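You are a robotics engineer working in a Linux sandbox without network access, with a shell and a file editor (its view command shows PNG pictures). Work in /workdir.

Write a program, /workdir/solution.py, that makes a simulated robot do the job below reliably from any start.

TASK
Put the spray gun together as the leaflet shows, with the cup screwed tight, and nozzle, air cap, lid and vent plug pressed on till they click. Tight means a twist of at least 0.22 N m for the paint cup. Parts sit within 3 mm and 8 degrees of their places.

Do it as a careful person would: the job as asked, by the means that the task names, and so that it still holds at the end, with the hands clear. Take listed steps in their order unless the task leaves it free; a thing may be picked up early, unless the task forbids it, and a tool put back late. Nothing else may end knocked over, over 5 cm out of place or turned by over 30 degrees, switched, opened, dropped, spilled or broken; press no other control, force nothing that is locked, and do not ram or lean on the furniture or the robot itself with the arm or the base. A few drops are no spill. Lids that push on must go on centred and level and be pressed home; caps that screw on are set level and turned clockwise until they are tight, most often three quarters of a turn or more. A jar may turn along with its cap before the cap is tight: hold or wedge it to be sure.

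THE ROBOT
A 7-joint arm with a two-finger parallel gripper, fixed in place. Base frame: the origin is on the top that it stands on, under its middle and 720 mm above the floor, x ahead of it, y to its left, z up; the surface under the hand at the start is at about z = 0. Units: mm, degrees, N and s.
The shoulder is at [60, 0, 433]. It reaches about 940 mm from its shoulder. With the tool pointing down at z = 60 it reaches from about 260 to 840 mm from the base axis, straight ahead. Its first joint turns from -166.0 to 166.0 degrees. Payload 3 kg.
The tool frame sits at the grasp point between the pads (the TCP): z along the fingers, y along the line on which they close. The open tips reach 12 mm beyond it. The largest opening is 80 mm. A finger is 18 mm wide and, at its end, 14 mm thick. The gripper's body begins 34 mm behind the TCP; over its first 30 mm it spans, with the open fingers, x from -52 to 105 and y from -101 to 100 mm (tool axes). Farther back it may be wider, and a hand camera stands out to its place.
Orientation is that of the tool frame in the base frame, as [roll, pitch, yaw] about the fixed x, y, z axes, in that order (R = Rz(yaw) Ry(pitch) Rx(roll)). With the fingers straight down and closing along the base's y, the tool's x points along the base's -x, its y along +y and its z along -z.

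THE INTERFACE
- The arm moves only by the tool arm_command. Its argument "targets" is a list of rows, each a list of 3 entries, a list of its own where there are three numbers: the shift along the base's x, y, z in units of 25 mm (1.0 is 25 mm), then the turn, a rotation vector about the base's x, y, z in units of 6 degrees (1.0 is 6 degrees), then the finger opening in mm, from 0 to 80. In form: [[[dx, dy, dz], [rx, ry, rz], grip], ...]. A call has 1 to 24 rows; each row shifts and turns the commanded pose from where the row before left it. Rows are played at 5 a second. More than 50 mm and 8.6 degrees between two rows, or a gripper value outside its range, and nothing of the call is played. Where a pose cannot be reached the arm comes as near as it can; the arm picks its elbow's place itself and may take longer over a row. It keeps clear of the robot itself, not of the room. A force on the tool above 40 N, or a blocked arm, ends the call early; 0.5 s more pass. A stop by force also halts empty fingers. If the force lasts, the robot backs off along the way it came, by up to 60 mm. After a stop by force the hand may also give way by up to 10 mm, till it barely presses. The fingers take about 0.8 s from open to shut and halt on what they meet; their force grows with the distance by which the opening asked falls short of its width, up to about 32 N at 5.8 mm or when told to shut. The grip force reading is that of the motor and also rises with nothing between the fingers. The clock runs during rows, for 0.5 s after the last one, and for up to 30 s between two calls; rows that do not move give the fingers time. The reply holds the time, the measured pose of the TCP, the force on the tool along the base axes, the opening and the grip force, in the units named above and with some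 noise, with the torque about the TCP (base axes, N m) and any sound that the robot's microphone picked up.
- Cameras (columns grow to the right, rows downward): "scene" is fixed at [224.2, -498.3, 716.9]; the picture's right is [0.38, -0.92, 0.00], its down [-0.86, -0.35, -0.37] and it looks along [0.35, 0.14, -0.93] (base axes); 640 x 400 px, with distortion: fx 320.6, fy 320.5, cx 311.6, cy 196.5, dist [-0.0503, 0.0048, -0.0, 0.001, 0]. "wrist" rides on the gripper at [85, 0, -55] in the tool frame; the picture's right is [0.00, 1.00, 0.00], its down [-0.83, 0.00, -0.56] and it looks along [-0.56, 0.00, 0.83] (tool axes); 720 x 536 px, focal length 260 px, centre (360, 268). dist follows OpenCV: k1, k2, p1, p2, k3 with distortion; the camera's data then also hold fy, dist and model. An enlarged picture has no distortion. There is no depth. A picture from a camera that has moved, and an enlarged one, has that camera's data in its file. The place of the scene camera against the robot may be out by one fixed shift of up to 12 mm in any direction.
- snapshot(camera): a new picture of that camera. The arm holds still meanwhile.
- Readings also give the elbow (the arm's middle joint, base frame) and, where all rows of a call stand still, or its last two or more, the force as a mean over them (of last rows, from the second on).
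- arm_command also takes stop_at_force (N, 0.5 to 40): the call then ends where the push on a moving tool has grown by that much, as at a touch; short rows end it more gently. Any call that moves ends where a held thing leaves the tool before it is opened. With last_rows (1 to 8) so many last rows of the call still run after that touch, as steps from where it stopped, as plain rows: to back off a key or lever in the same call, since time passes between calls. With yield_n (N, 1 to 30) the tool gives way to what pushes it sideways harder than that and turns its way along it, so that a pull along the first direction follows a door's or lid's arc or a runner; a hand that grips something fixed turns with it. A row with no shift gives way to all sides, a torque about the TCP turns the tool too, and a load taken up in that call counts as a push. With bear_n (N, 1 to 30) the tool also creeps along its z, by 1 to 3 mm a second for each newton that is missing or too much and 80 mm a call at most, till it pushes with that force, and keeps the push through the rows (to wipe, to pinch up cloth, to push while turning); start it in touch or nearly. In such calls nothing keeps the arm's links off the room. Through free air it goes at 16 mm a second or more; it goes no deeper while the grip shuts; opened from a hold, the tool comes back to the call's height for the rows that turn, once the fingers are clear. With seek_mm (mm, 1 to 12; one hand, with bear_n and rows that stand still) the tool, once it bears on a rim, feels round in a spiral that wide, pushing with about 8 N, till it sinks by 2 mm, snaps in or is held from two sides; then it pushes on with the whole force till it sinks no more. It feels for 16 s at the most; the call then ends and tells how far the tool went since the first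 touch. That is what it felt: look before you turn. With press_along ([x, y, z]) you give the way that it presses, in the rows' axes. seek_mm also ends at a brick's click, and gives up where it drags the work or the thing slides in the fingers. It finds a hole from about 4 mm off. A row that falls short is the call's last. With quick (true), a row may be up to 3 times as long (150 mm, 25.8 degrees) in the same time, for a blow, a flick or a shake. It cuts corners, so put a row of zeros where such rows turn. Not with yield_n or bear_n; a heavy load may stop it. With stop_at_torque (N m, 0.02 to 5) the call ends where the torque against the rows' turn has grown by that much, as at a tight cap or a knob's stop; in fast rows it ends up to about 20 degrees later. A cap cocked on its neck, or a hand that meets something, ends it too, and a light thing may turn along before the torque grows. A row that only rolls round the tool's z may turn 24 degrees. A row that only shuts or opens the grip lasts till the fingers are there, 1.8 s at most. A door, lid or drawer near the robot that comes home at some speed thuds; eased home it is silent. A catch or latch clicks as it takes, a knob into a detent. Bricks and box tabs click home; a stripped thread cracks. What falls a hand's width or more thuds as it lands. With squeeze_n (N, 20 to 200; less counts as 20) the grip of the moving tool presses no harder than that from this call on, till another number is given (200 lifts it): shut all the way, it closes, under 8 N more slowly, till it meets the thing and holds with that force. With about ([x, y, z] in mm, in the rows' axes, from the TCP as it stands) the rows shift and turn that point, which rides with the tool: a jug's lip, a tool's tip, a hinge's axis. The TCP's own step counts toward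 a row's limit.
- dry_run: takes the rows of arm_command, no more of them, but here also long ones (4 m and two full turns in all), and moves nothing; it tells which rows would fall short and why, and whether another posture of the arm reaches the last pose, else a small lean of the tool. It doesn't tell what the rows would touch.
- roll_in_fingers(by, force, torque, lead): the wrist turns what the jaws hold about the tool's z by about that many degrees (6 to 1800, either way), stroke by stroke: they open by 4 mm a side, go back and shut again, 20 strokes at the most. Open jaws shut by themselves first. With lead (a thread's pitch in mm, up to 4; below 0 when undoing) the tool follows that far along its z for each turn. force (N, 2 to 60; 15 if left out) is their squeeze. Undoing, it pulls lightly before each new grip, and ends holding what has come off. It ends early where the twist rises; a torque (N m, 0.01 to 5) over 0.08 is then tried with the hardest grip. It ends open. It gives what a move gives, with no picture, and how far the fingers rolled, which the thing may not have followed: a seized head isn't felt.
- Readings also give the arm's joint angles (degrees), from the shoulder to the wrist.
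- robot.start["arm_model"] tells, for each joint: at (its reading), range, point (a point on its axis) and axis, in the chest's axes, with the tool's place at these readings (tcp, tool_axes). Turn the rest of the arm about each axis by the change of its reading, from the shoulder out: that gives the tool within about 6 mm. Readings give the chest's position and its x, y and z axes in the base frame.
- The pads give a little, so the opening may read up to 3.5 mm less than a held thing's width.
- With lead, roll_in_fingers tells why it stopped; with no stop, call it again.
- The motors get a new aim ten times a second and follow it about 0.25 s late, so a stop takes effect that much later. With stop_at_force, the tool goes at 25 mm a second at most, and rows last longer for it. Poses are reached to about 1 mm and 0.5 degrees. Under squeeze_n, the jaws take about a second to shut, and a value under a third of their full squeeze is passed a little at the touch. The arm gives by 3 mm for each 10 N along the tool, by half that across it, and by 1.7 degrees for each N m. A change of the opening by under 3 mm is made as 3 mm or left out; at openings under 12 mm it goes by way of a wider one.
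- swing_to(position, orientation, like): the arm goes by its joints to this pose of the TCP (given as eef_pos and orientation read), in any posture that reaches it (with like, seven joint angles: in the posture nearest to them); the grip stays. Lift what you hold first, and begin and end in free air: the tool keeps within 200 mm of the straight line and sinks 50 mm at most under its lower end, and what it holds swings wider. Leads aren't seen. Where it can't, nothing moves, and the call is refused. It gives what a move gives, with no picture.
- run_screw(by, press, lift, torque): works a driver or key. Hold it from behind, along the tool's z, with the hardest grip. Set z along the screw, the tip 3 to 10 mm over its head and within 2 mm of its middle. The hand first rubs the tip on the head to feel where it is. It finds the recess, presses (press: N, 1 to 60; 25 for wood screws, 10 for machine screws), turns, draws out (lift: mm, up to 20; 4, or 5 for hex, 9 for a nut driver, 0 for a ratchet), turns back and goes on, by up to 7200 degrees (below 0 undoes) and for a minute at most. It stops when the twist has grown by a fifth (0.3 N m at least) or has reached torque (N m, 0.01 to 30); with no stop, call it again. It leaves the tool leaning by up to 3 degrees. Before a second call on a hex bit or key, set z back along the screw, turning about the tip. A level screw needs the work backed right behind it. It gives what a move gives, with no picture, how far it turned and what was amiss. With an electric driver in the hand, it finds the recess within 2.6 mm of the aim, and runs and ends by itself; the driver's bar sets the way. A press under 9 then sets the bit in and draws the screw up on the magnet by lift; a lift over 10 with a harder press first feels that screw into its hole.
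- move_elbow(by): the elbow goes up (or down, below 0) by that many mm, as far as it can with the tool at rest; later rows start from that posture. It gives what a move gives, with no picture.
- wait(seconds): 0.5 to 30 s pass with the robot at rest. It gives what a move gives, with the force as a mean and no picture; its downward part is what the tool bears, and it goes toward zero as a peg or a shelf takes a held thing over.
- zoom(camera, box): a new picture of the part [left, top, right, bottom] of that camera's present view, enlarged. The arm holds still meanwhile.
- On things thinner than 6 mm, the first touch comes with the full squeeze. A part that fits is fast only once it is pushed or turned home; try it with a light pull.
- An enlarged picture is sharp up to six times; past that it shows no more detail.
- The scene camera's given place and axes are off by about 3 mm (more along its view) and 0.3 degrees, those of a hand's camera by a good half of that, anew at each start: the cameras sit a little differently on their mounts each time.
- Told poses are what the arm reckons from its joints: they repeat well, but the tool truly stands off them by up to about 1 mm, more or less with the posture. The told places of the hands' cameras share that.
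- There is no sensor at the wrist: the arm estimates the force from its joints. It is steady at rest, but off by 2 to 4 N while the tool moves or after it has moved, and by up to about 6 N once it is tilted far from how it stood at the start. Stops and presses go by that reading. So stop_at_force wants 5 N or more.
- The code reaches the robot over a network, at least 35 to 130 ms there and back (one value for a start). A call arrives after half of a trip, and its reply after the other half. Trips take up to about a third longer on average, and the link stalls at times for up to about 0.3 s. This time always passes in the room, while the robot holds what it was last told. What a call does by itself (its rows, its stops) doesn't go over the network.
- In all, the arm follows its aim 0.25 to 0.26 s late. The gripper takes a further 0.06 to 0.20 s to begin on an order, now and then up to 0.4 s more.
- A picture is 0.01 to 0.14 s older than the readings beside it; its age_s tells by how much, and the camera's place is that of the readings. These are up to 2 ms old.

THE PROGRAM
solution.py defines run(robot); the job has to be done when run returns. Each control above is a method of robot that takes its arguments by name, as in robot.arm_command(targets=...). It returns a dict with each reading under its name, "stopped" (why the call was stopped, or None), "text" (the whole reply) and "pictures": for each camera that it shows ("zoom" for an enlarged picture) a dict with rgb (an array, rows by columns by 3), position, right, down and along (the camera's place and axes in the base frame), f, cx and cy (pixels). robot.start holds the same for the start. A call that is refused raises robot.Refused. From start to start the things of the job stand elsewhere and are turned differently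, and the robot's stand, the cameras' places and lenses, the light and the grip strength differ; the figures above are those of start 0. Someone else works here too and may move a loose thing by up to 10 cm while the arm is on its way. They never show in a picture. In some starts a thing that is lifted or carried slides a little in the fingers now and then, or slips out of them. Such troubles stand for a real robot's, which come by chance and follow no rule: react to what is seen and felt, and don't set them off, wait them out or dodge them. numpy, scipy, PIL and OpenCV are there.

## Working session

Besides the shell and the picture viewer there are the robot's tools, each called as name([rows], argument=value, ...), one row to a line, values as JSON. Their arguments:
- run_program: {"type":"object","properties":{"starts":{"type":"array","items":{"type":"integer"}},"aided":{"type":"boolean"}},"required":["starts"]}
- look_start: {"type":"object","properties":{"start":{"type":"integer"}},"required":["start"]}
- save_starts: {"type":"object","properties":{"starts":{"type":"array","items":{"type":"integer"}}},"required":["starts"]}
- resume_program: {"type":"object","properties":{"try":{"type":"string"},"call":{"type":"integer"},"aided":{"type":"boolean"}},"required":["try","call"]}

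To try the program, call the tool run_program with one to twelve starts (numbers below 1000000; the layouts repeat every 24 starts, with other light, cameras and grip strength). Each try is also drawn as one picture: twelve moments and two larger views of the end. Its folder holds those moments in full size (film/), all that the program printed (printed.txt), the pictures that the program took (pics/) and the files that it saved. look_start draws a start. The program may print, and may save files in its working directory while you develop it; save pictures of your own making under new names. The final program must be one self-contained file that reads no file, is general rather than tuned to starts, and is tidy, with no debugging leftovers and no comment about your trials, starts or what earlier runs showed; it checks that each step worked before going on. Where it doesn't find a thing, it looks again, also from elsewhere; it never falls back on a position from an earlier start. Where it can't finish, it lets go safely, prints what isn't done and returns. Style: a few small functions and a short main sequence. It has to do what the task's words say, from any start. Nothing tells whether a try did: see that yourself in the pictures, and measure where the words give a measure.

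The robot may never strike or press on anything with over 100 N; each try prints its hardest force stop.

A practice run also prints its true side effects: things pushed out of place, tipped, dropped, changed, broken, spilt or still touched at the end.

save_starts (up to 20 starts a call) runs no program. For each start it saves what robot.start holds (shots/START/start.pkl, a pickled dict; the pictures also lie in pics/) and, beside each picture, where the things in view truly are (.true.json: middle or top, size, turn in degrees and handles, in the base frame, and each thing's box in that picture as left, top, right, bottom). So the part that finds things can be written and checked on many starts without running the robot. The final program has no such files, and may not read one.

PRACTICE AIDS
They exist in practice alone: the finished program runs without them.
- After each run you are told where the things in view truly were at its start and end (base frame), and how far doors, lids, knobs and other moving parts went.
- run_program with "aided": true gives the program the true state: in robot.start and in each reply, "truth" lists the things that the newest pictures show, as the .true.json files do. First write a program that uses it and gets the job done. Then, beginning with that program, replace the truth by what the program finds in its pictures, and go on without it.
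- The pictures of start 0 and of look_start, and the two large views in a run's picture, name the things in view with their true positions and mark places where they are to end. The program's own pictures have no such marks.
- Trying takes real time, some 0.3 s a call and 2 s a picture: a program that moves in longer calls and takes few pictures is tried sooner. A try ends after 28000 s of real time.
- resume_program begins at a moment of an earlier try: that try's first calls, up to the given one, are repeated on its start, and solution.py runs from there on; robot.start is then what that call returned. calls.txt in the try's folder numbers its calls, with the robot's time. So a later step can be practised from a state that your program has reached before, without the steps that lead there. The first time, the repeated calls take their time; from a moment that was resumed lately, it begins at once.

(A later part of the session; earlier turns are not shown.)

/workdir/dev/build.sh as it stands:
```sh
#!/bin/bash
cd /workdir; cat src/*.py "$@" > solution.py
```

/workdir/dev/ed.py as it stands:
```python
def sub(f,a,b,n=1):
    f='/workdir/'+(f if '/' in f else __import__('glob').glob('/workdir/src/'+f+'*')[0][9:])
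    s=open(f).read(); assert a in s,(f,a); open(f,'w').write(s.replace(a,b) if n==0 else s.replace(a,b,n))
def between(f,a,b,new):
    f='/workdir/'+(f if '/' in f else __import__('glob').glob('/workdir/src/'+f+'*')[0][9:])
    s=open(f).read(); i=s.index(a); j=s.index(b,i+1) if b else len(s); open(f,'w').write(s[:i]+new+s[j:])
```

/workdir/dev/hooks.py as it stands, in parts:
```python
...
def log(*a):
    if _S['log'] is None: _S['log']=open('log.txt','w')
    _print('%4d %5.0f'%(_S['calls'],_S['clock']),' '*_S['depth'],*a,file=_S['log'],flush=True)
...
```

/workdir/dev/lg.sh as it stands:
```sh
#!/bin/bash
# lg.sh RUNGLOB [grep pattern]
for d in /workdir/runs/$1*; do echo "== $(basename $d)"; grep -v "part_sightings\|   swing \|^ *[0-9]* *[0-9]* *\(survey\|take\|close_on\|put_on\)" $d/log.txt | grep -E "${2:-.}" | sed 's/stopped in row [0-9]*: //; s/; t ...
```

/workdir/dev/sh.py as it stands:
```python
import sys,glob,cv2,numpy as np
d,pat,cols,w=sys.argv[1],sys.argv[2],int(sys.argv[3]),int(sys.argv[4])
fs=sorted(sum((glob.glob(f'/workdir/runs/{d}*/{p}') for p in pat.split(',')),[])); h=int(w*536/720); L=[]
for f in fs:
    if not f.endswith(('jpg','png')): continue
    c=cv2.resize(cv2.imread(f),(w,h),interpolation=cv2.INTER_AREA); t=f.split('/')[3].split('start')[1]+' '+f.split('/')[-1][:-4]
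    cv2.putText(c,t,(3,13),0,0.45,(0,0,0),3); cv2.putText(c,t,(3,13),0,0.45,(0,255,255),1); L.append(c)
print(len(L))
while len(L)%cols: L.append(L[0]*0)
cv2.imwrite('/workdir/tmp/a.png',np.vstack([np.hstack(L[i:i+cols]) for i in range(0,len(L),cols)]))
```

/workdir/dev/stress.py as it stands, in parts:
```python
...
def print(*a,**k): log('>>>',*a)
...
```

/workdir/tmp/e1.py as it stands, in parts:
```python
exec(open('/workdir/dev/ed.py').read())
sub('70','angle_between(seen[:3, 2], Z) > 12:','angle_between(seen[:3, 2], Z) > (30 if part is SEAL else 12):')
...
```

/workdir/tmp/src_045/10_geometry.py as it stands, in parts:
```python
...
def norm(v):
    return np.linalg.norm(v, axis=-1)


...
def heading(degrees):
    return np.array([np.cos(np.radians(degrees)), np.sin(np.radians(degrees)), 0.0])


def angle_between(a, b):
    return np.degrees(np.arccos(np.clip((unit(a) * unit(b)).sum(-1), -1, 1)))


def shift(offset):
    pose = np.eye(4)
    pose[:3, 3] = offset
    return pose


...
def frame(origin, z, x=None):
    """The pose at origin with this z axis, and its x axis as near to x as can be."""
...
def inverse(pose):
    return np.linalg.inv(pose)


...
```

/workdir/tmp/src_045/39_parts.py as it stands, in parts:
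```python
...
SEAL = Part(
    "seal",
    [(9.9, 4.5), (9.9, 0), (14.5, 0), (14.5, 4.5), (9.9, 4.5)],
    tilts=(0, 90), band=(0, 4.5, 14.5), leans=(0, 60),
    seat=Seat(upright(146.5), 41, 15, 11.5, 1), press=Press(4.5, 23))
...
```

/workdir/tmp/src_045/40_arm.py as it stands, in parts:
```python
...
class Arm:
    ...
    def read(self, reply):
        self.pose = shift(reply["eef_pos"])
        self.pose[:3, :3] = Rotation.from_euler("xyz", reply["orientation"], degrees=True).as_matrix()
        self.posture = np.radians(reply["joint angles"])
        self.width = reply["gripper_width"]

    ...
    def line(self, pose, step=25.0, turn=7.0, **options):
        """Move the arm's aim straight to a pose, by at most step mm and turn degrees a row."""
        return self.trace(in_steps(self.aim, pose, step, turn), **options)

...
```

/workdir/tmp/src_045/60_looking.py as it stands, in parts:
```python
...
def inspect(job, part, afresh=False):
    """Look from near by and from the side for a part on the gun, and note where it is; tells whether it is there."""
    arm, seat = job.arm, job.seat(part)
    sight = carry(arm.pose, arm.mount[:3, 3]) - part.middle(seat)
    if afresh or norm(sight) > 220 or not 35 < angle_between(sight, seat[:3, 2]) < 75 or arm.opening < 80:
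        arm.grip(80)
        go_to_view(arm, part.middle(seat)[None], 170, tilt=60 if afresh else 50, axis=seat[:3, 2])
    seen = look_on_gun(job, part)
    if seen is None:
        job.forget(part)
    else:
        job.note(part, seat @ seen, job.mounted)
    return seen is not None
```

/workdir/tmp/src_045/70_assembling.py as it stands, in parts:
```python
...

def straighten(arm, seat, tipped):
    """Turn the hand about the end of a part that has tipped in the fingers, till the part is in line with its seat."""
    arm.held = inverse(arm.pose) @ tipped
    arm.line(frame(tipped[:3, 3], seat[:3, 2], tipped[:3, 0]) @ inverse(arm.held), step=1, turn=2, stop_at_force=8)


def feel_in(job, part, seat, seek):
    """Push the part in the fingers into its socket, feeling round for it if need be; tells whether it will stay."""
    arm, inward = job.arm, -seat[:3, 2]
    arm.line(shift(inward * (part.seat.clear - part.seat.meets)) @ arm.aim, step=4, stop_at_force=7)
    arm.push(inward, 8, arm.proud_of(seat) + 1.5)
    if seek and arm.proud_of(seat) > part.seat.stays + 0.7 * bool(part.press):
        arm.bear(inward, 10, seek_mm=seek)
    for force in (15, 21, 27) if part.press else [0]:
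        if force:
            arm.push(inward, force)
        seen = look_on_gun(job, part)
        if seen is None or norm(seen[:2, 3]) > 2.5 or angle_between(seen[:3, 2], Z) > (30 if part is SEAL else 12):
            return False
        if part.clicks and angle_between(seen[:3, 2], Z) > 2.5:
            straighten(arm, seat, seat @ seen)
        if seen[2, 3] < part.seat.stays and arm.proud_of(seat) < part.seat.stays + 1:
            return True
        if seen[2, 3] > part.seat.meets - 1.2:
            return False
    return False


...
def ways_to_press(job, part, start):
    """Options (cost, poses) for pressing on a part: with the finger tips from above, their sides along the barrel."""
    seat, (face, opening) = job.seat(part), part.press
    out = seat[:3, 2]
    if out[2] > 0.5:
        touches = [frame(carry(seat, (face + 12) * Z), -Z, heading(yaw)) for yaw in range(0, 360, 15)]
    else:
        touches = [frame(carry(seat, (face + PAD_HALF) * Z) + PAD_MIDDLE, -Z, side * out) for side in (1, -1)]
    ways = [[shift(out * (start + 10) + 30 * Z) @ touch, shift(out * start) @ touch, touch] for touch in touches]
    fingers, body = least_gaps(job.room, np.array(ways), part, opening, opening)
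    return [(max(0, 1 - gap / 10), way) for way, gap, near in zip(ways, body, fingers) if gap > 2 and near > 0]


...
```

```bash
cd /workdir; cat dev/fin.py; python3 dev/fin.py 045; dev/lg.sh 045_start168 "" 210 | sed -n '/strainer is on/,/cup is on/p'
```

```text
import sys,glob,re
for pat in sys.argv[1:]:
  for d in sorted(glob.glob('/workdir/runs/'+pat+'*')):
    try: L=open(d+'/log.txt').read().splitlines()
    except: continue
    out=[]; last=None; pressed=False
    for l in L:
        if 'look_on_gun' in l: last=l
        if 'press_home' in l: pressed=True
        m=re.search(r'>>> The (.*) is on',l)
        if m:
            v=re.search(r'\[\s*(\S+)\s+(\S+)\s+(\S+)\s*\].*tilt (\S+)',last)
            out.append('%s%s %.1f/%.1f'%(m.group(1)[-4:],'*' if pressed else '',float(v.group(3)),float(v.group(4)))); pressed=False
    print(d.split('/')[-1][:12].ljust(12),' | '.join(out))
045_start159 zzle* 0.1/0.5 |  cap -0.4/0.7 | iner 0.7/1.2 | seal* -0.3/0.2 | cup -0.1/0.6 | ieve -0.2/0.4 | lid* -0.0/0.1 | plug* -0.1/1.1
045_start160 zzle* 0.0/0.4 |  cap -0.3/0.4 | iner -0.0/0.2 | seal* -0.8/0.6 | cup 0.5/0.2 | ieve -1.1/0.1 | lid -0.2/0.2 | plug -0.7/2.0
045_start161 zzle* 0.1/0.3 |  cap -0.2/0.6 | iner 0.4/1.3 | seal* 0.7/0.1 | cup -0.4/0.7 | ieve -0.3/0.0 | lid -0.0/0.2 | plug* 0.3/1.1
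045_start162 zzle* -0.1/0.6 |  cap -0.7/0.4 | iner 0.2/0.8 | seal* -0.8/0.2 | cup -0.1/0.7 | ieve -0.1/0.2 | lid -0.4/0.1 | plug* -0.5/1.0
045_start163 zzle* -0.1/0.9 |  cap -0.5/0.4 | iner 0.1/0.8 | seal* -0.8/0.2 | cup -1.4/1.1 | ieve 0.1/0.1 | lid* 0.0/0.1 | plug* -0.1/1.1
045_start164 zzle* 0.2/1.3 |  cap -0.3/0.3 | iner 0.6/1.2 | seal* -0.1/1.1 | cup -1.2/1.1 | ieve 0.0/0.5 | lid 0.8/0.3 | plug* 0.3/0.8
045_start165 zzle* 0.4/1.0 |  cap -0.2/0.4 | iner 0.4/0.5 | seal* -0.6/0.3 | cup 0.1/0.1 | ieve 0.6/0.1 | lid* 0.2/0.1 | plug* 0.3/1.0
045_start166 zzle* 0.5/0.6 |  cap* 0.0/0.4 | iner 0.2/2.0 | seal* 0.5/0.3 | cup -0.0/0.6 | ieve 0.5/0.1 | lid* 0.6/0.2 | plug* -0.2/1.4
045_start167 zzle* 0.5/0.8 |  cap* 0.1/0.5 | iner 0.5/1.3 | seal* -0.1/1.1 | cup -0.2/0.9 | ieve 0.2/0.1 | lid* 0.5/0.2 | plug 0.5/0.5
045_start168 zzle* 0.3/0.5 |  cap -0.3/0.4 | iner -0.2/0.6 | seal* 0.1/0.9 | cup -0.2/0.6 | ieve -0.6/0.2 | lid 0.1/0.0 | plug* -0.2/0.9
045_start169 zzle* -0.1/0.5 |  cap -0.3/0.4 | iner 0.2/0.8 | seal* -0.9/0.2 | cup -0.1/0.3 | ieve -0.8/0.3 | lid 0.2/0.2 | plug* -0.4/1.7
045_start170 zzle* -0.0/0.4 |  cap -0.6/0.6 | iner -0.1/0.5 | seal* 0.8/0.3 | cup -0.5/0.4 | ieve -1.7/0.2 | lid -1.1/0.3 | plug* -1.1/1.5
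 223 197 >>> The strainer is on.
 223 197 choose_taking seal direct c4.9 lean 0 tilt 1 open 12 held [6. -0. 12.6] at [-307. -36. 20.] 2.3s
 226 204 best_sighting v031_closeseal 0.2s
 226 204 look_before_taking True [-0.89 1.1 -0.03 -0.12 0.06 -0.03] 0.80 0.81 v032_preseal 1.9s
 248 219 look_in_hand True [-0.37 0.14 0.44 0.01 -0.98 -0. ] 0.67 0.69 w 27.6 v033_handseal 1.0s
 251 224 carry 19 top 236 [-38. 11. 1. 137. -0. 33. -7.] off [-0. -0. 0. -0. -0. 0. 0.]
 255 226 look_in_hand True [-0.21 0.27 0.37 0.07 0.03 0. ] 0.66 0.68 w 27.7 v034_handseal 0.8s
 257 228 look_at_seat [-0.43 -0.62 0.34] 0.68 v035_seatseal 0.5s
 271 238 . {'stop_at_force': 8} at [-5.01 2.88 173.5 ] F [-0.9 -0.4 -0.4] w 27.7 FSTOP []
 272 244 . {'bear_n': 10, 'seek_mm': 2.5} at [-6.81 3.88 172.2 ] F [-0.3 -0.3 -0.8] w 27.7 SANK ['went: [1.4, -0.8, -1.3]']
 274 247 . {'stop_at_force': 15} at [-7.21 3.78 168.8 ] F [-0.3 0.7 -0.9] w 27.7 FSTOP []
 276 248 look_at_seat [-0.3 -0.55 0.02] 0.67 v036_seatseal 0.5s
 276 248 look_on_gun [-1.6 0.95 9.4 ] 0.71 col 0.72 HELD tilt 18.6 v037_onseal 1.3s
 276 248 feel_in True 1.5s
 283 256 look_at_seat [-0. -0.11 0.09] 0.71 0.4s
 283 256 look_on_gun [0.09 0.41 11.26] 0.68 col 0.58 tilt 18.8 v038_onseal 1.1s
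 299 269 . {'stop_at_force': 7} at [0.5 -1.61 171.8 ] F [1.2 -0.7 -1.4] w 23.9 FSTOP []
 301 273 . {'stop_at_force': 16} at [0.3 -0.91 168.3 ] F [1.6 -0.5 1.1] w 24.2 FSTOP []
 303 277 . {'stop_at_force': 24} at [0.2 -0.81 168.2 ] F [2.8 -0.79 2.8 ] w 24.3 FSTOP []
 305 282 . {'stop_at_force': 32} at [0.2 -0.91 167.9 ] F [3.6 -2.09 4.6 ] w 24.3 the force on the tool passed its limit at 41 N []
 312 286 press_home True 0.7s
 315 289 look_at_seat [0.01 -0.18 0.13] 0.72 0.3s
 315 289 look_on_gun [0.55 1.3 12.35] 0.68 col 0.59 tilt 33.6 v039_onseal 1.0s
 325 301 . {'stop_at_force': 7} at [-0.2 0.29 167.5 ] F [0.1 -0.2 1. ] w 23.0 FSTOP []
 327 304 . {'stop_at_force': 16} at [-0.6 0.39 167.1 ] F [0.1 -0.4 2.8] w 23.3 FSTOP []
 329 310 . {'stop_at_force': 24} at [-1.3 1.19 161.6 ] F [-2.91 2.49 1.9 ] w 25.0 FSTOP []
 331 311 . {} at [0.9 -1.61 189.4 ] F [-1. 0.7 -1.3] w 22.9 the held thing left the tool []
 331 311 >>> Trouble with the seal: a move was stopped: the held thing left the tool.
 331 311 get_clear
 338 317 look_at_seat [0.08 -0.23 0.07] 0.72 0.4s
 338 317 look_on_gun [-0.26 1.56 13.31] 0.53 col 0.53 tilt 29.7 v040_onseal 1.2s
 340 319 look_at_seat [0.07 -0.23 0.08] 0.72 0.4s
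 340 319 look_on_gun [-0.26 1.58 13.33] 0.52 col 0.56 tilt 29.2 v041_onseal 1.2s
 356 334 . {'stop_at_force': 7} at [-0.8 -0.31 167.4 ] F [-0.2 -0.7 1.1] w 23.5 FSTOP []
 358 337 . {'stop_at_force': 16} at [-1.5 0.09 166.5 ] F [-0.2 -0.8 0.9] w 24.2 FSTOP []
 360 341 . {'stop_at_force': 24} at [-2.1 1.09 164. ] F [-3.61 3.89 -1.3 ] w 24.2 FSTOP []
 369 351 press_home True 0.8s
 372 354 look_at_seat [-0.03 -0.28 0.29] 0.62 0.4s
 372 354 look_on_gun None 0.44 col 0.49 tilt -1.0 v042_onseal 1.2s
 372 354 >>> Trouble with the seal: it is not on the gun.
 372 354 get_clear
 374 356 look_at_seat [-0.05 -0.26 0.32] 0.56 0.4s
 374 356 look_on_gun None 0.43 col 0.36 tilt -1.0 v043_onseal 1.2s
 376 358 look_at_seat [0.02 -0.31 0.23] 0.66 0.3s
 376 358 look_on_gun [0.19 -1.11 9.37] 0.48 col 0.70 tilt 17.7 v044_onstrainer 1.0s
 378 360 look_at_seat [0.01 -0.31 0.24] 0.65 0.4s
 378 360 look_on_gun [0.15 -0.45 8.79] 0.47 col 0.69 tilt 17.0 v045_onstrainer 1.1s
 380 362 look_at_seat [0. -0.3 0.25] 0.65 0.4s
 380 362 look_on_gun [0.09 -0.46 8.83] 0.46 col 0.70 tilt 17.0 v046_onstrainer 1.1s
 383 365 look_at_seat [0.35 -0.39 0.2 ] 0.73 0.4s
 383 365 look_on_gun [2.15 -2.74 11.67] 0.80 col 0.64 tilt 22.0 v047_onstrainer 1.1s
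 391 378 >>> Trouble with the strainer: it did not go home.
 391 378 get_clear
 393 379 look_in_hand True [-13.11 -0.1 -0.85 -2.61 -36.05 -0.93] 0.27 0.50 w 15.2 v048_handstrainer 0.9s
 393 379 lay_down
 396 385 carry 18 top 222 [43. 58. -40. 118. -9. 21. -63.] off [1. 0. -0. -0. 2. 0. -1.]
 408 399 best_sighting v049_closestrainer 0.3s
 408 399 choose_taking strainer direct c5.9 lean 53 tilt 45 open 13 held [16.76 0. 24.89] at [-159. -271. 8.] 0.1s
 411 402 best_sighting v050_closestrainer 0.3s
 411 402 look_before_taking True [0.15 0.23 -0.01 0.09 -0.08 0.04] 0.79 0.82 v051_prestrainer 1.8s
 435 417 look_in_hand True [-0.48 0.14 0.31 0.1 -0.34 -0.12] 0.78 0.79 w 9.8 v052_handstrainer 0.9s
 438 424 carry 22 top 224 [-114. 38. 62. 135. 30. 39. -126.] off [-1. 1. 1. 0. -1. -1. 1.]
 442 426 look_in_hand True [-0.45 -0.04 -0.43 -0.09 0.95 0.12] 0.74 0.76 w 9.8 v053_handstrainer 0.8s
 444 427 look_at_seat [0.25 -0.31 0.05] 0.63 v054_seatstrainer 0.4s
 458 435 . {'stop_at_force': 8} at [7.88 7.41 187.1 ] F [-3.3 1.29 -2.5 ] w 9.8 FSTOP []
 459 448 . {'bear_n': 10, 'seek_mm': 2.5} at [6.59 6.71 177.2 ] F [-2.7 1.39 -1.2 ] w 9.8 SANK ['went: [1.1, 0.8, -6.3]']
 461 449 look_at_seat [0.36 -0.41 0.1 ] 0.67 v055_seatstrainer 0.4s
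 461 449 look_on_gun [-5.73 -5.44 2.26] 0.67 col 0.05 HELD tilt 12.1 v056_onstrainer 1.0s
 461 449 feel_in False 1.0s
 467 453 look_in_hand True [-0.3 0.62 -0.11 -0.19 -0.15 0.29] 0.78 0.79 w 9.8 v057_handstrainer 0.8s
 469 455 look_at_seat [0.34 -0.45 0.18] 0.62 v058_seatstrainer 0.4s
 485 466 look_at_seat [0.39 -0.44 0.01] 0.65 v059_seatstrainer 0.4s
 485 466 look_on_gun [-4.98 -4.99 1.94] 0.65 col 0.03 HELD tilt 14.4 v060_onstrainer 0.9s
 485 466 feel_in False 1.0s
 491 470 look_in_hand True [-0.2 -0.25 0.23 -0.19 -0.38 0.12] 0.77 0.78 w 9.8 v061_handstrainer 0.7s
 493 472 look_at_seat [0.32 -0.39 0.09] 0.63 v062_seatstrainer 0.4s
 507 482 . {'stop_at_force': 8} at [7.38 7.31 177.4 ] F [-3.4 0.39 -1.5 ] w 9.8 FSTOP []
 509 483 look_at_seat [0.43 -0.5 0.08] 0.66 v063_seatstrainer 0.4s
 509 483 look_on_gun [-0.06 0.05 0.44] 0.59 col 0.04 HELD tilt 0.8 v064_onstrainer 0.9s
 509 483 feel_in True 1.0s
 516 491 look_at_seat [0.8 0.23 -0.62] 0.75 0.3s
 516 491 look_on_gun [0.26 -0.02 -0. ] 0.82 col 0.60 tilt 0.5 v065_onstrainer 0.6s
 519 494 identify v066_survey [] 0.3s
 519 494 choose_taking seal MOVE c5.9 lean -60 tilt 31 open 12 held [-4.87 0. 7.17] at [15. 35. 19.] 1.7s
 522 500 best_sighting v067_closeseal 0.1s
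 524 502 best_sighting v068_closeseal 0.1s
 524 502 look_before_taking False [0. 0. 0. 0. 0. 0.] 0.20 0.23 v069_preseal 2.2s
 528 508 best_sighting v070_closeseal 0.1s
 532 513 best_sighting v071_closeseal 0.1s
 532 513 >>> Trouble with the seal: it is no longer where it was.
 532 513 get_clear
 535 522 look_at_seat [0.02 -0.14 0.07] 0.71 0.4s
 535 522 look_on_gun [0.65 0.44 9.98] 0.73 col 0.52 tilt 14.7 v072_onseal 1.2s
 537 524 look_at_seat [0.06 -0.14 -0. ] 0.75 0.4s
 537 524 look_on_gun [0.62 0.43 10.01] 0.73 col 0.52 tilt 14.5 v073_onseal 1.2s
 553 538 . {'stop_at_force': 7} at [-0.3 0.19 170.3 ] F [-0.9 1.7 -1. ] w 23.1 FSTOP []
 555 542 . {'stop_at_force': 16} at [-0.1 -0.01 167. ] F [-0.5 1.9 -0.5] w 23.1 FSTOP []
 557 547 . {'stop_at_force': 24} at [-0.1 0.59 162.9 ] F [-0.5 1.9 -0.2] w 23.1 FSTOP []
 562 551 press_home True 0.6s
 565 553 look_at_seat [0.08 -0.13 -0.03] 0.70 0.4s
 565 553 look_on_gun [-0.23 0.41 0.1 ] 0.74 col 0.61 tilt 0.9 v074_onseal 0.7s
 565 553 >>> The seal is on.
 565 553 choose_taking cup direct c2.8 lean 67 tilt 22 open 12 held [53.82 0. 25.49] at [-32. -105. 25.] 3.4s
 569 564 best_sighting v075_closecup 0.5s
 569 564 look_before_taking True [-3.45 0.49 -0. -0.23 -0.32 -0.04] 0.66 0.67 v076_precup 2.6s
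 593 581 look_in_hand True [0.05 0.25 0.19 0.29 1.52 -0.75] 0.64 0.64 w 49.1 v077_handcup 1.4s
 596 587 carry 18 top 286 [-61. 56. 39. 74. -22. 130. -166.] off [-1. 0. 1. -0. -1. 0. 0.]
 600 589 look_in_hand True [-1.26 0.06 0.99 -0.04 -2.4 -0.14] 0.49 0.50 w 49.1 v078_handcup 1.1s
 602 591 look_at_seat [0.34 1.34 -0.44] 0.59 v079_seatcup 0.5s
 616 602 . {'stop_at_force': 8} at [-3.5 1.98 214.4 ] F [0.9 -1.4 -2.9] w 49.1 FSTOP []
 618 603 look_at_seat [-0.36 0.51 -1.03] 0.63 v080_seatcup 0.5s
 618 603 look_on_gun [0.32 0.38 4.17] 0.49 col 0.28 HELD tilt 1.6 v081_oncup 1.6s
 618 603 feel_in True 1.6s
 626 613 look_at_seat [-0.14 0.79 -0.69] 0.63 0.4s
 626 613 look_on_gun [0.27 0.31 4.74] 0.71 col 0.54 tilt 0.8 v082_oncup 0.7s
 626 613 screw_tight cup
 631 621 . {'bear_n': 5} at [0.2 -0.21 227.3 ] F [1.6 -0.6 6.6] w 49.9 []
 632 664 . roll_in_fingers {'by': 720, 'force': 30, 'torque': 0.33, 'lead': 1.5} at [0.1 0.09 225.5 ] F [-0.4 1.1 -1.5] w 74.9 ['fingers rolled: 720.0', 'strokes: 5']
 633 702 . roll_in_fingers {'by': 720, 'force': 30, 'torque': 0.33, 'lead': 1.5} at [0.3 -0.31 224. ] F [-0.4 1.2 -0.6] w 75.8 the twist at the wrist rose to the torque asked for ['fingers rolled: 354.0', 'stro
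 639 709 look_at_seat [0.22 0.52 -0.09] 0.69 0.4s
 639 709 look_on_gun [0.03 0.07 -0.25] 0.73 col 0.54 tilt 0.6 v083_oncup 0.8s
 639 709 >>> The cup is on.
```

```bash
cd /workdir; python3 dev/sh.py 045_start168 'v03[4-9]*.jpg,v04[0-8]*.jpg,v056*.jpg' 4 380
```

```text
16
```

View /workdir/tmp/a.png

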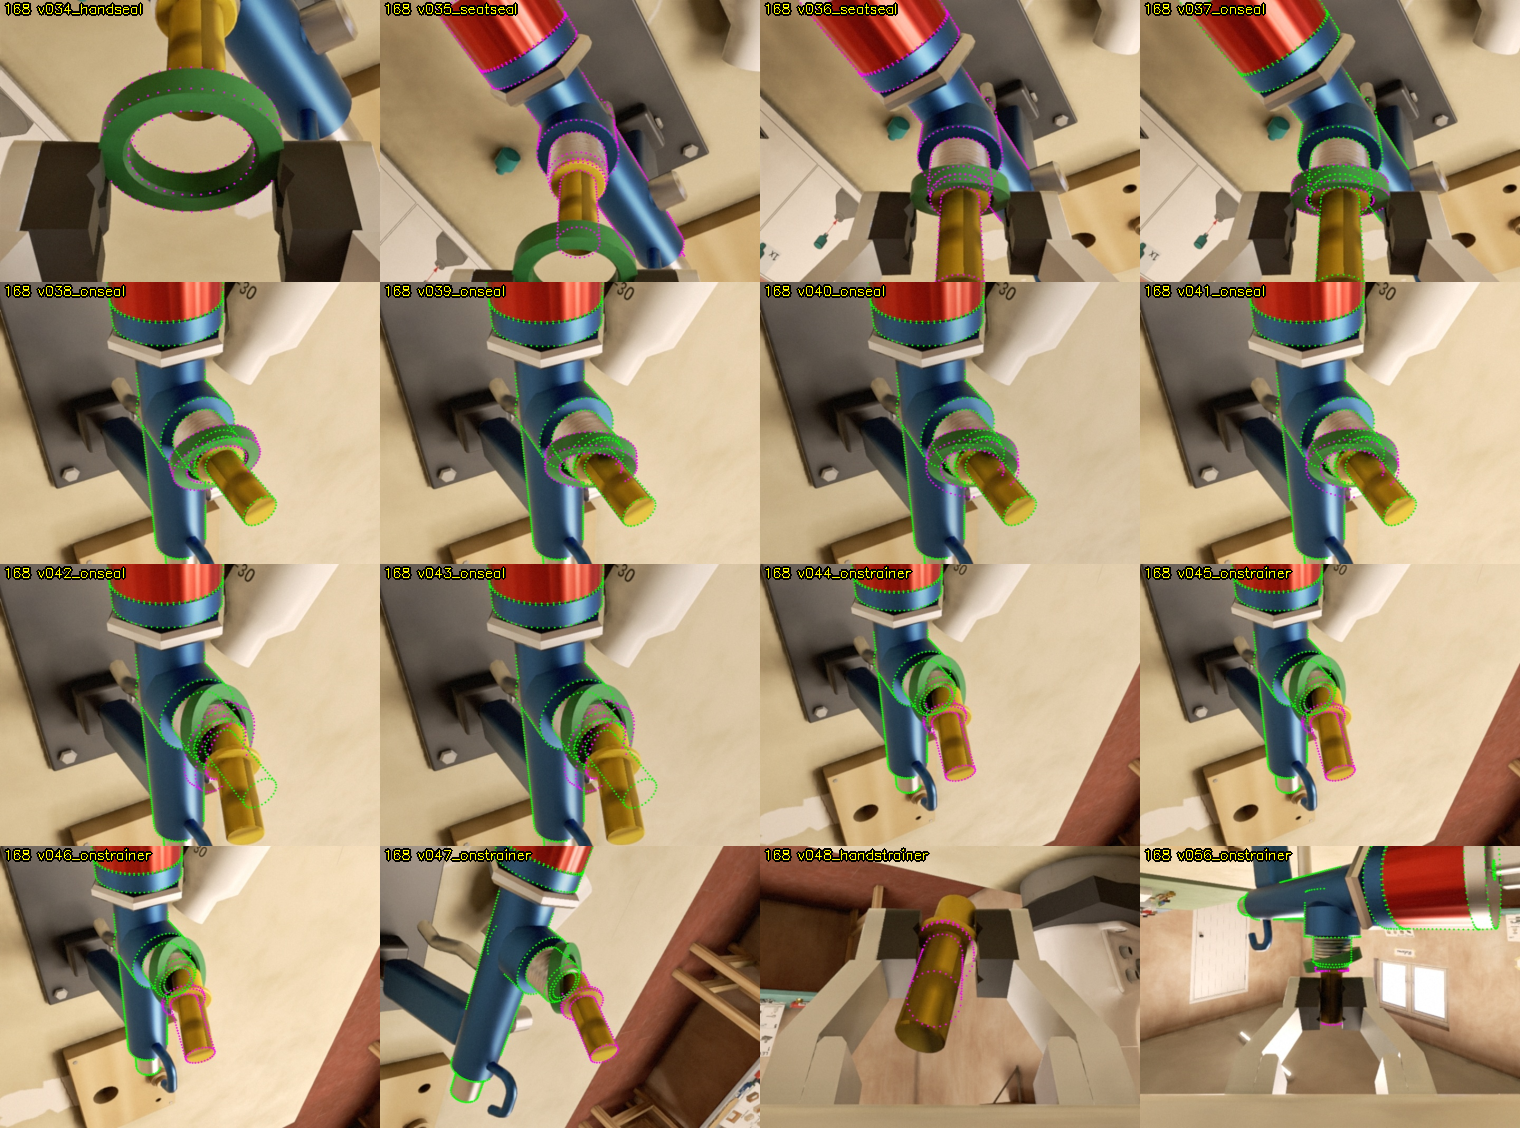

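```bash
cd /workdir; for d in runs/0{39,40,41,42,43,44,45}_start*; do [ -f $d/log.txt ] && python3 - $d <<'EOF'
import sys,re
L=open(sys.argv[1]+'/log.txt').read().splitlines(); out=[]
for l in L:
    if 'look_on_gun' in l and 'onseal' in l:
        m=re.search(r'\[\s*(\S+)\s+(\S+)\s+(\S+)\s*\].*tilt (\S+)',l)
        out.append(('H' if 'HELD' in l else '')+('%.0f/%.0f'%(float(m.group(3)),float(m.group(4))) if m and 'None' not in l else 'None'))
    if 'look_in_hand' in l and 'handseal' in l: pass
    m=re.search(r'choose_taking seal direct.*lean (\S+).*held \[\s*(\S+)\s+(\S+)\s+(\S+)\s*\]',l)
    if m: held='l%s x%s z%s'%(m.group(1),m.group(2),m.group(4))
    if 'put_on seal' in l: out.append('['+held+']')
print(sys.argv[1][5:],' '.join(out))
EOF
done
```

```text
040_start124 [l-0 x0. z13.] H0/2 -0/1 -1/1
040_start125 
040_start126 [l-0 x0. z12.6] H-1/1 -1/1 -1/0
040_start128 [l-0 x0. z12.6] H10/1 10/1 -0/1
040_start131 [l-30 x-9.1 z12.96] H8/4 8/2 -1/0
041_start132 [l-0 x0. z12.6] 14/1 14/1 -0/0
041_start133 [l0 x0. z13.] H3/2 3/2 1/0
041_start134 [l-45 x-9.48 z12.68] 13/34 13/34 12/19 13/4 [l-45 x-9.48 z12.68] H1/14 0/2 1/1 -0/1
041_start135 [l-37 x-8.95 z13.22] 13/4 13/4 -1/0
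042_start136 [l-0 x1. z12.6] 6/2 6/2 -0/1
042_start137 [l-0 x-0. z13.] H-0/2 -1/1 -1/0
042_start138 [l0 x0. z13.] [l0 x-6. z12.6] H0/2 -1/1 -1/1
042_start139 [l0 x0. z13.] 14/0 14/1 -1/0
042_start140 [l-38 x-8.71 z12.9] None None None None None None None None
042_start141 [l-30 x-9.1 z12.96] None
043_start142 [l-37 x-8.95 z13.22] None [l0 x0. z12.6] H5/2 5/2 -0/1
043_start143 [l-0 x-3. z12.6] None [l0 x0. z12.6] H7/2 7/2 -1/0
043_start144 [l0 x0. z12.6] [l0 x3. z11.4] H7/4 7/2 -1/0
043_start145 [l0 x-6. z12.6] H-1/2 -1/1 -1/0
043_start146 [l0 x0. z12.6] [l-0 x0. z13.] H0/1 1/1 0/1
043_start147 [l-0 x0. z13.] 13/1 13/1 1/1 -0/2
043_start148 [l0 x-3. z12.6] [l0 x0. z13.] H9/4 8/4 -0/0
043_start149 [l-0 x0. z13.] 11/26 11/26 0/1
044_start150 [l0 x0. z13.] 13/36 13/36 12/28 0/2
044_start151 [l0 x2. z11.4] None [l0 x3. z12.6] H-0/3 -0/3 -0/1
044_start152 [l-0 x0. z13.] 9/8 9/8 -1/0
044_start153 [l8 x3.37 z13.45] H2/2 2/2 -0/0
044_start154 [l0 x0. z12.6] H8/3 8/1 -1/1
044_start155 [l-38 x-8.95 z13.22] 11/14 11/14 -0/1
044_start157 [l-0 x1. z12.6] 7/1 7/1 -1/0
044_start158 [l-45 x-9.48 z12.68] 8/3 8/3 -0/1
045_start159 [l-37 x-8.95 z13.22] H-1/2 -0/0 -0/0
045_start160 [l0 x0. z12.6] H-1/2 0/4 -1/1
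045_start161 [l-0 x0. z12.6] H9/7 9/5 1/0
045_start162 [l-30 x-9.1 z12.96] H-1/2 0/2 -1/0
045_start163 [l0 x0. z12.6] H-1/1 0/3 -1/0
045_start164 [l-38 x-8.95 z13.22] H0/1 -0/1 -0/1
045_start165 [l-30 x-9.1 z12.96] H0/1 -0/0 -1/0
045_start166 [l-38 x-8.95 z13.22] H2/2 0/1 0/0
045_start167 [l0 x-0. z13.] H10/1 9/1 -0/1
045_start168 [l0 x6. z12.6] H9/19 11/19 12/34 13/30 13/29 None None 10/15 10/14 0/1
045_start169 [l-0 x0. z13.] H0/2 -1/2 -1/0
045_start170 [l0 x0. z12.6] H7/3 7/2 1/0
```

```bash
cd /workdir; cat > /tmp/e.py <<'EOF'
exec(open('/workdir/dev/ed.py').read())
sub('70','''def straighten(arm, seat, tipped):
    """Turn the hand about the end of a part that has tipped in the fingers, till the part is in line with its seat."""
    arm.held = inverse(arm.pose) @ tipped
    arm.line(frame(tipped[:3, 3], seat[:3, 2], tipped[:3, 0]) @ inverse(arm.held), step=1, turn=2, stop_at_force=8)
''','''def straighten(arm, seat, seen, end):
    """Turn the hand till a part that has tipped in the fingers is in line with its seat, with its end at that point."""
    arm.held = inverse(arm.pose) @ seat @ seen
    arm.line(seat @ frame(end, Z, seen[:3, 0]) @ inverse(arm.held), step=1, turn=2, stop_at_force=8)
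''')
sub('70','''        if seen is None or norm(seen[:2, 3]) > 2.5 or angle_between(seen[:3, 2], Z) > (30 if part is SEAL else 12):
            return False
        if part.clicks and angle_between(seen[:3, 2], Z) > 2.5:
            straighten(arm, seat, seat @ seen)
''','''        if seen is None:
            return False
        tilt = angle_between(seen[:3, 2], Z)
        if part is SEAL and tilt > 10 and 4 < seen[2, 3] < part.seat.meets:
            straighten(arm, seat, seen, seen[2, 3] * Z)
            continue
        if norm(seen[:2, 3]) > 2.5 or tilt > (30 if part is SEAL else 12):
            return False
        if part.clicks and tilt > 2.5:
            straighten(arm, seat, seen, seen[:3, 3])
''')
sub('70','''    """Options (cost, poses) for pressing on a part: with the finger tips from above, their sides along the barrel."""
''','''    """Options (cost, poses) for pressing on a part: with the finger tips from above, their sides along the barrel.

    If the part sits cocked, it is best that one finger comes down on its high side.
    """
''')
sub('70','''    return [(max(0, 1 - gap / 10), way) for way, gap, near in zip(ways, body, fingers) if gap > 2 and near > 0]
''','''    costs = np.maximum(0, 1 - body / 10) + 12 * np.abs(np.array(touches)[:, :3, 0] @ job.mounted[part][:3, 2])
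    return [(costs[k], ways[k]) for k in np.flatnonzero((body > 2) & (fingers > 0))]
''')
EOF
python3 /tmp/e.py
cat > dev/stress2.py <<'EOF'

# ================= dev: aiming errors at the first try at each socket
_Q=dict(rng=None,done=Counter())
def look_at_seat(job,part,_f=look_at_seat):
    seat,pic=_f(job,part)
    if sys._getframe(1).f_code.co_name=='put_on' and not _Q['done'][part]:
        _Q['done'][part]+=1
        if _Q['rng'] is None: _Q['rng']=np.random.default_rng(int(abs(job.bench.gun[0,3])*1000))
        e=_Q['rng'].uniform(0.9,2.2)*heading(_Q['rng'].uniform(0,360)); log('>>> AIM',part.name,e[:2])
        seat=seat@shift(e)
    return seat,pic
EOF
dev/build.sh dev/hooks.py dev/stress2.py; grep -n '.\{121,\}' src/*.py
```

```text
(no output)
```

run_program(starts=[168,120,121,122,123,124,125,126], aided=true)

```text
start 168: the program ran to its end; ended at 728 s after 630 calls; force stops 1, the hardest at 43 N; side effects: none; picture: runs/046_start168/film.png
truly, at the start (base frame, mm): paint strainer middle [429.0, -421.0, 19.0], turned -170.0 degrees; cup seal middle [756.0, -261.0, 21.0], turned -162.0 degrees; cup sieve middle [350.0, -178.0, 16.0], turned 41.0 degrees; fluid nozzle middle [237.0, -277.0, 28.0], turned -90.0 degrees; air cap middle [161.0, -278.0, 35.0], turned 0.0 degrees; paint cup middle [479.0, -192.0, 24.0], turned -36.0 degrees; cup lid middle [88.0, -389.0, 18.0], turned -118.0 degrees; vent plug middle [508.0, -394.0, 8.0], turned -63.0 degrees
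truly, at the end (base frame, mm): cup seal middle [450.0, -298.0, 149.0], turned -162.0 degrees; air cap middle [395.0, -298.0, 125.0], turned 90.0 degrees; paint cup middle [450.0, -298.0, 192.0], turned -30.0 degrees; cup lid middle [450.0, -298.0, 243.0], turned -124.0 degrees; vent plug middle [450.0, -298.0, 263.0], turned 106.0 degrees

start 120: the program ran to its end; ended at 744 s after 644 calls; force stops 0; side effects: none; picture: runs/046_start120/film.png
truly, at the start (base frame, mm): paint strainer middle [429.0, -421.0, 19.0], turned -170.0 degrees; cup seal middle [756.0, -261.0, 21.0], turned -162.0 degrees; cup sieve middle [350.0, -178.0, 16.0], turned 41.0 degrees; fluid nozzle middle [237.0, -277.0, 28.0], turned -90.0 degrees; air cap middle [161.0, -278.0, 35.0], turned 0.0 degrees; paint cup middle [479.0, -192.0, 24.0], turned -36.0 degrees; cup lid middle [88.0, -389.0, 18.0], turned -118.0 degrees; vent plug middle [508.0, -394.0, 8.0], turned -63.0 degrees
truly, at the end (base frame, mm): cup seal middle [450.0, -299.0, 149.0], turned 152.0 degrees; air cap middle [395.0, -298.0, 125.0], turned 90.0 degrees; paint cup middle [450.0, -298.0, 192.0], turned -36.0 degrees; cup lid middle [450.0, -298.0, 243.0], turned -118.0 degrees; vent plug middle [450.0, -298.0, 263.0], turned -49.0 degrees

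start 121: the program ran to its end; ended at 910 s after 784 calls; force stops 0; side effects: none; picture: runs/046_start121/film.png
truly, at the start (base frame, mm): paint strainer middle [824.0, 363.0, 19.0], turned -153.0 degrees; cup seal middle [644.0, 372.0, 21.0], turned -135.0 degrees; cup sieve middle [465.0, 238.0, 16.0], turned -56.0 degrees; fluid nozzle middle [293.0, -29.0, 28.0], turned -45.0 degrees; air cap middle [239.0, -83.0, 35.0], turned 45.0 degrees; paint cup middle [389.0, 292.0, 24.0], turned 17.0 degrees; cup lid middle [348.0, 100.0, 18.0], turned 110.0 degrees; vent plug middle [614.0, 190.0, 8.0], turned 159.0 degrees
truly, at the end (base frame, mm): air cap middle [419.0, 68.0, 125.0], turned 134.0 degrees; paint cup middle [458.0, 107.0, 192.0], turned 4.0 degrees; cup lid middle [458.0, 107.0, 243.0], turned 32.0 degrees; vent plug middle [458.0, 107.0, 263.0], turned -133.0 degrees
Trouble with the air cap: it is not in the fingers.
Trouble with the seal: it is not in the fingers.
Trouble with the lid: it is not in the fingers.
Trouble with the vent plug: the fingers met something.

start 122: the program ran to its end; ended at 784 s after 647 calls; force stops 0; side effects: none; picture: runs/046_start122/film.png
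truly, at the start (base frame, mm): paint strainer middle [623.0, 392.0, 19.0], turned 113.0 degrees; cup seal middle [681.0, 337.0, 29.0], turned -135.0 degrees; cup sieve middle [414.0, 68.0, 16.0], turned -171.0 degrees; fluid nozzle middle [364.0, -29.0, 28.0], turned -45.0 degrees; air cap middle [310.0, -83.0, 35.0], turned 45.0 degrees; paint cup middle [595.0, 267.0, 24.0], turned -24.0 degrees; cup lid middle [437.0, -163.0, 18.0], turned -120.0 degrees; vent plug middle [418.0, 178.0, 8.0], turned 150.0 degrees
truly, at the end (base frame, mm): cup seal middle [530.0, 108.0, 149.0], turned -138.0 degrees; air cap middle [490.0, 68.0, 125.0], turned -45.0 degrees; paint cup middle [529.0, 107.0, 192.0], turned -35.0 degrees; cup lid middle [529.0, 107.0, 243.0], turned -113.0 degrees; vent plug middle [529.0, 107.0, 263.0], turned -147.0 degrees

start 123: the program ran to its end; ended at 722 s after 624 calls; force stops 0; side effects: none; picture: runs/046_start123/film.png
truly, at the start (base frame, mm): paint strainer middle [405.0, 463.0, 19.0], turned -1.0 degrees; cup seal middle [228.0, 262.0, 21.0], turned -2.0 degrees; cup sieve middle [641.0, 137.0, 16.0], turned 41.0 degrees; fluid nozzle middle [663.0, 277.0, 28.0], turned 90.0 degrees; air cap middle [740.0, 278.0, 35.0], turned 180.0 degrees; paint cup middle [368.0, 138.0, 24.0], turned -164.0 degrees; cup lid middle [493.0, 409.0, 18.0], turned -134.0 degrees; vent plug middle [212.0, 414.0, 8.0], turned -109.0 degrees; spray gun leaflet middle [359.0, 620.0, 133.0], turned 0.0 degrees
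truly, at the end (base frame, mm): air cap middle [506.0, 298.0, 125.0], turned 90.0 degrees; paint cup middle [450.0, 298.0, 192.0], turned -70.0 degrees; cup lid middle [450.0, 298.0, 243.0], turned -128.0 degrees; vent plug middle [450.0, 298.0, 263.0], turned -75.0 degrees

start 124: the program ran to its end; ended at 693 s after 400 calls; force stops 0; side effects: none; picture: runs/046_start124/film.png
truly, at the start (base frame, mm): paint strainer middle [873.0, -251.0, 19.0], turned -112.0 degrees; cup seal middle [777.0, -171.0, 21.0], turned 176.0 degrees; cup sieve middle [325.0, -265.0, 16.0], turned 149.0 degrees; fluid nozzle middle [337.0, -177.0, 28.0], turned -90.0 degrees; air cap middle [261.0, -178.0, 35.0], turned 0.0 degrees; paint cup middle [865.0, 58.0, 24.0], turned -95.0 degrees; cup lid middle [573.0, -68.0, 18.0], turned -37.0 degrees; vent plug middle [580.0, -264.0, 8.0], turned 64.0 degrees
truly, at the end (base frame, mm): paint strainer middle [550.0, -198.0, 168.0], turned -82.0 degrees; cup seal middle [551.0, -198.0, 149.0], turned -179.0 degrees; cup sieve middle [325.0, -265.0, 16.0], turned 149.0 degrees; air cap middle [495.0, -198.0, 125.0], turned -89.0 degrees; paint cup middle [945.0, 68.0, 25.0], turned 165.0 degrees; cup lid middle [573.0, -68.0, 18.0], turned -37.0 degrees; vent plug middle [580.0, -264.0, 8.0], turned 64.0 degrees
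Trouble with the cup: it is not in the fingers.
Trouble with the cup: there is no way to take it or to push it.
Trouble with the cup: there is no way to take it or to push it.
Trouble with the cup: there is no way to take it or to push it.
Trouble with the cup: there is no way to take it or to push it.
Trouble with the cup: there is no way to take it or to push it.
Trouble with the cup: there is no way to take it or to push it.
Trouble with the cup: there is no way to take it or to push it.
Trouble with the cup: there is no way to take it or to push it.
Stopped, as the cup would not go on. Not done: cup, sieve, lid, vent plug.

start 125: the program ran to its end; ended at 765 s after 645 calls; force stops 1, the hardest at 42 N; side effects: none; picture: runs/046_start125/film.png
truly, at the start (base frame, mm): paint strainer middle [362.0, 204.0, 19.0], turned 109.0 degrees; cup seal middle [299.0, 45.0, 29.0], turned -45.0 degrees; cup sieve middle [438.0, -160.0, 16.0], turned -112.0 degrees; fluid nozzle middle [665.0, -273.0, 28.0], turned 45.0 degrees; air cap middle [720.0, -326.0, 35.0], turned 135.0 degrees; paint cup middle [460.0, 147.0, 24.0], turned -150.0 degrees; cup lid middle [644.0, -110.0, 18.0], turned 179.0 degrees; vent plug middle [500.0, 53.0, 8.0], turned -30.0 degrees
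truly, at the end (base frame, mm): cup seal middle [530.0, -108.0, 149.0], turned -41.0 degrees; air cap middle [568.0, -147.0, 125.0], turned 46.0 degrees; paint cup middle [529.0, -107.0, 192.0], turned -138.0 degrees; cup lid middle [529.0, -107.0, 243.0], turned -111.0 degrees; vent plug middle [529.0, -107.0, 263.0], turned -30.0 degrees; spray gun leaflet middle [772.0, 76.0, 133.0], turned -49.0 degrees

start 126: the program ran to its end; ended at 796 s after 690 calls; force stops 0; side effects: none; picture: runs/046_start126/film.png
truly, at the start (base frame, mm): paint strainer middle [575.0, 100.0, 19.0], turned -13.0 degrees; cup seal middle [345.0, 114.0, 21.0], turned 50.0 degrees; cup sieve middle [517.0, 486.0, 16.0], turned 105.0 degrees; fluid nozzle middle [626.0, 453.0, 28.0], turned 135.0 degrees; air cap middle [680.0, 507.0, 35.0], turned -135.0 degrees; paint cup middle [383.0, 434.0, 24.0], turned -14.0 degrees; cup lid middle [621.0, 611.0, 18.0], turned -145.0 degrees; vent plug middle [342.0, 189.0, 8.0], turned 61.0 degrees
truly, at the end (base frame, mm): cup seal middle [461.0, 317.0, 149.0], turned 29.0 degrees; air cap middle [500.0, 356.0, 125.0], turned -45.0 degrees; paint cup middle [461.0, 317.0, 192.0], turned -26.0 degrees; cup lid middle [461.0, 317.0, 243.0], turned 174.0 degrees; vent plug middle [461.0, 317.0, 263.0], turned 8.0 degrees
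```

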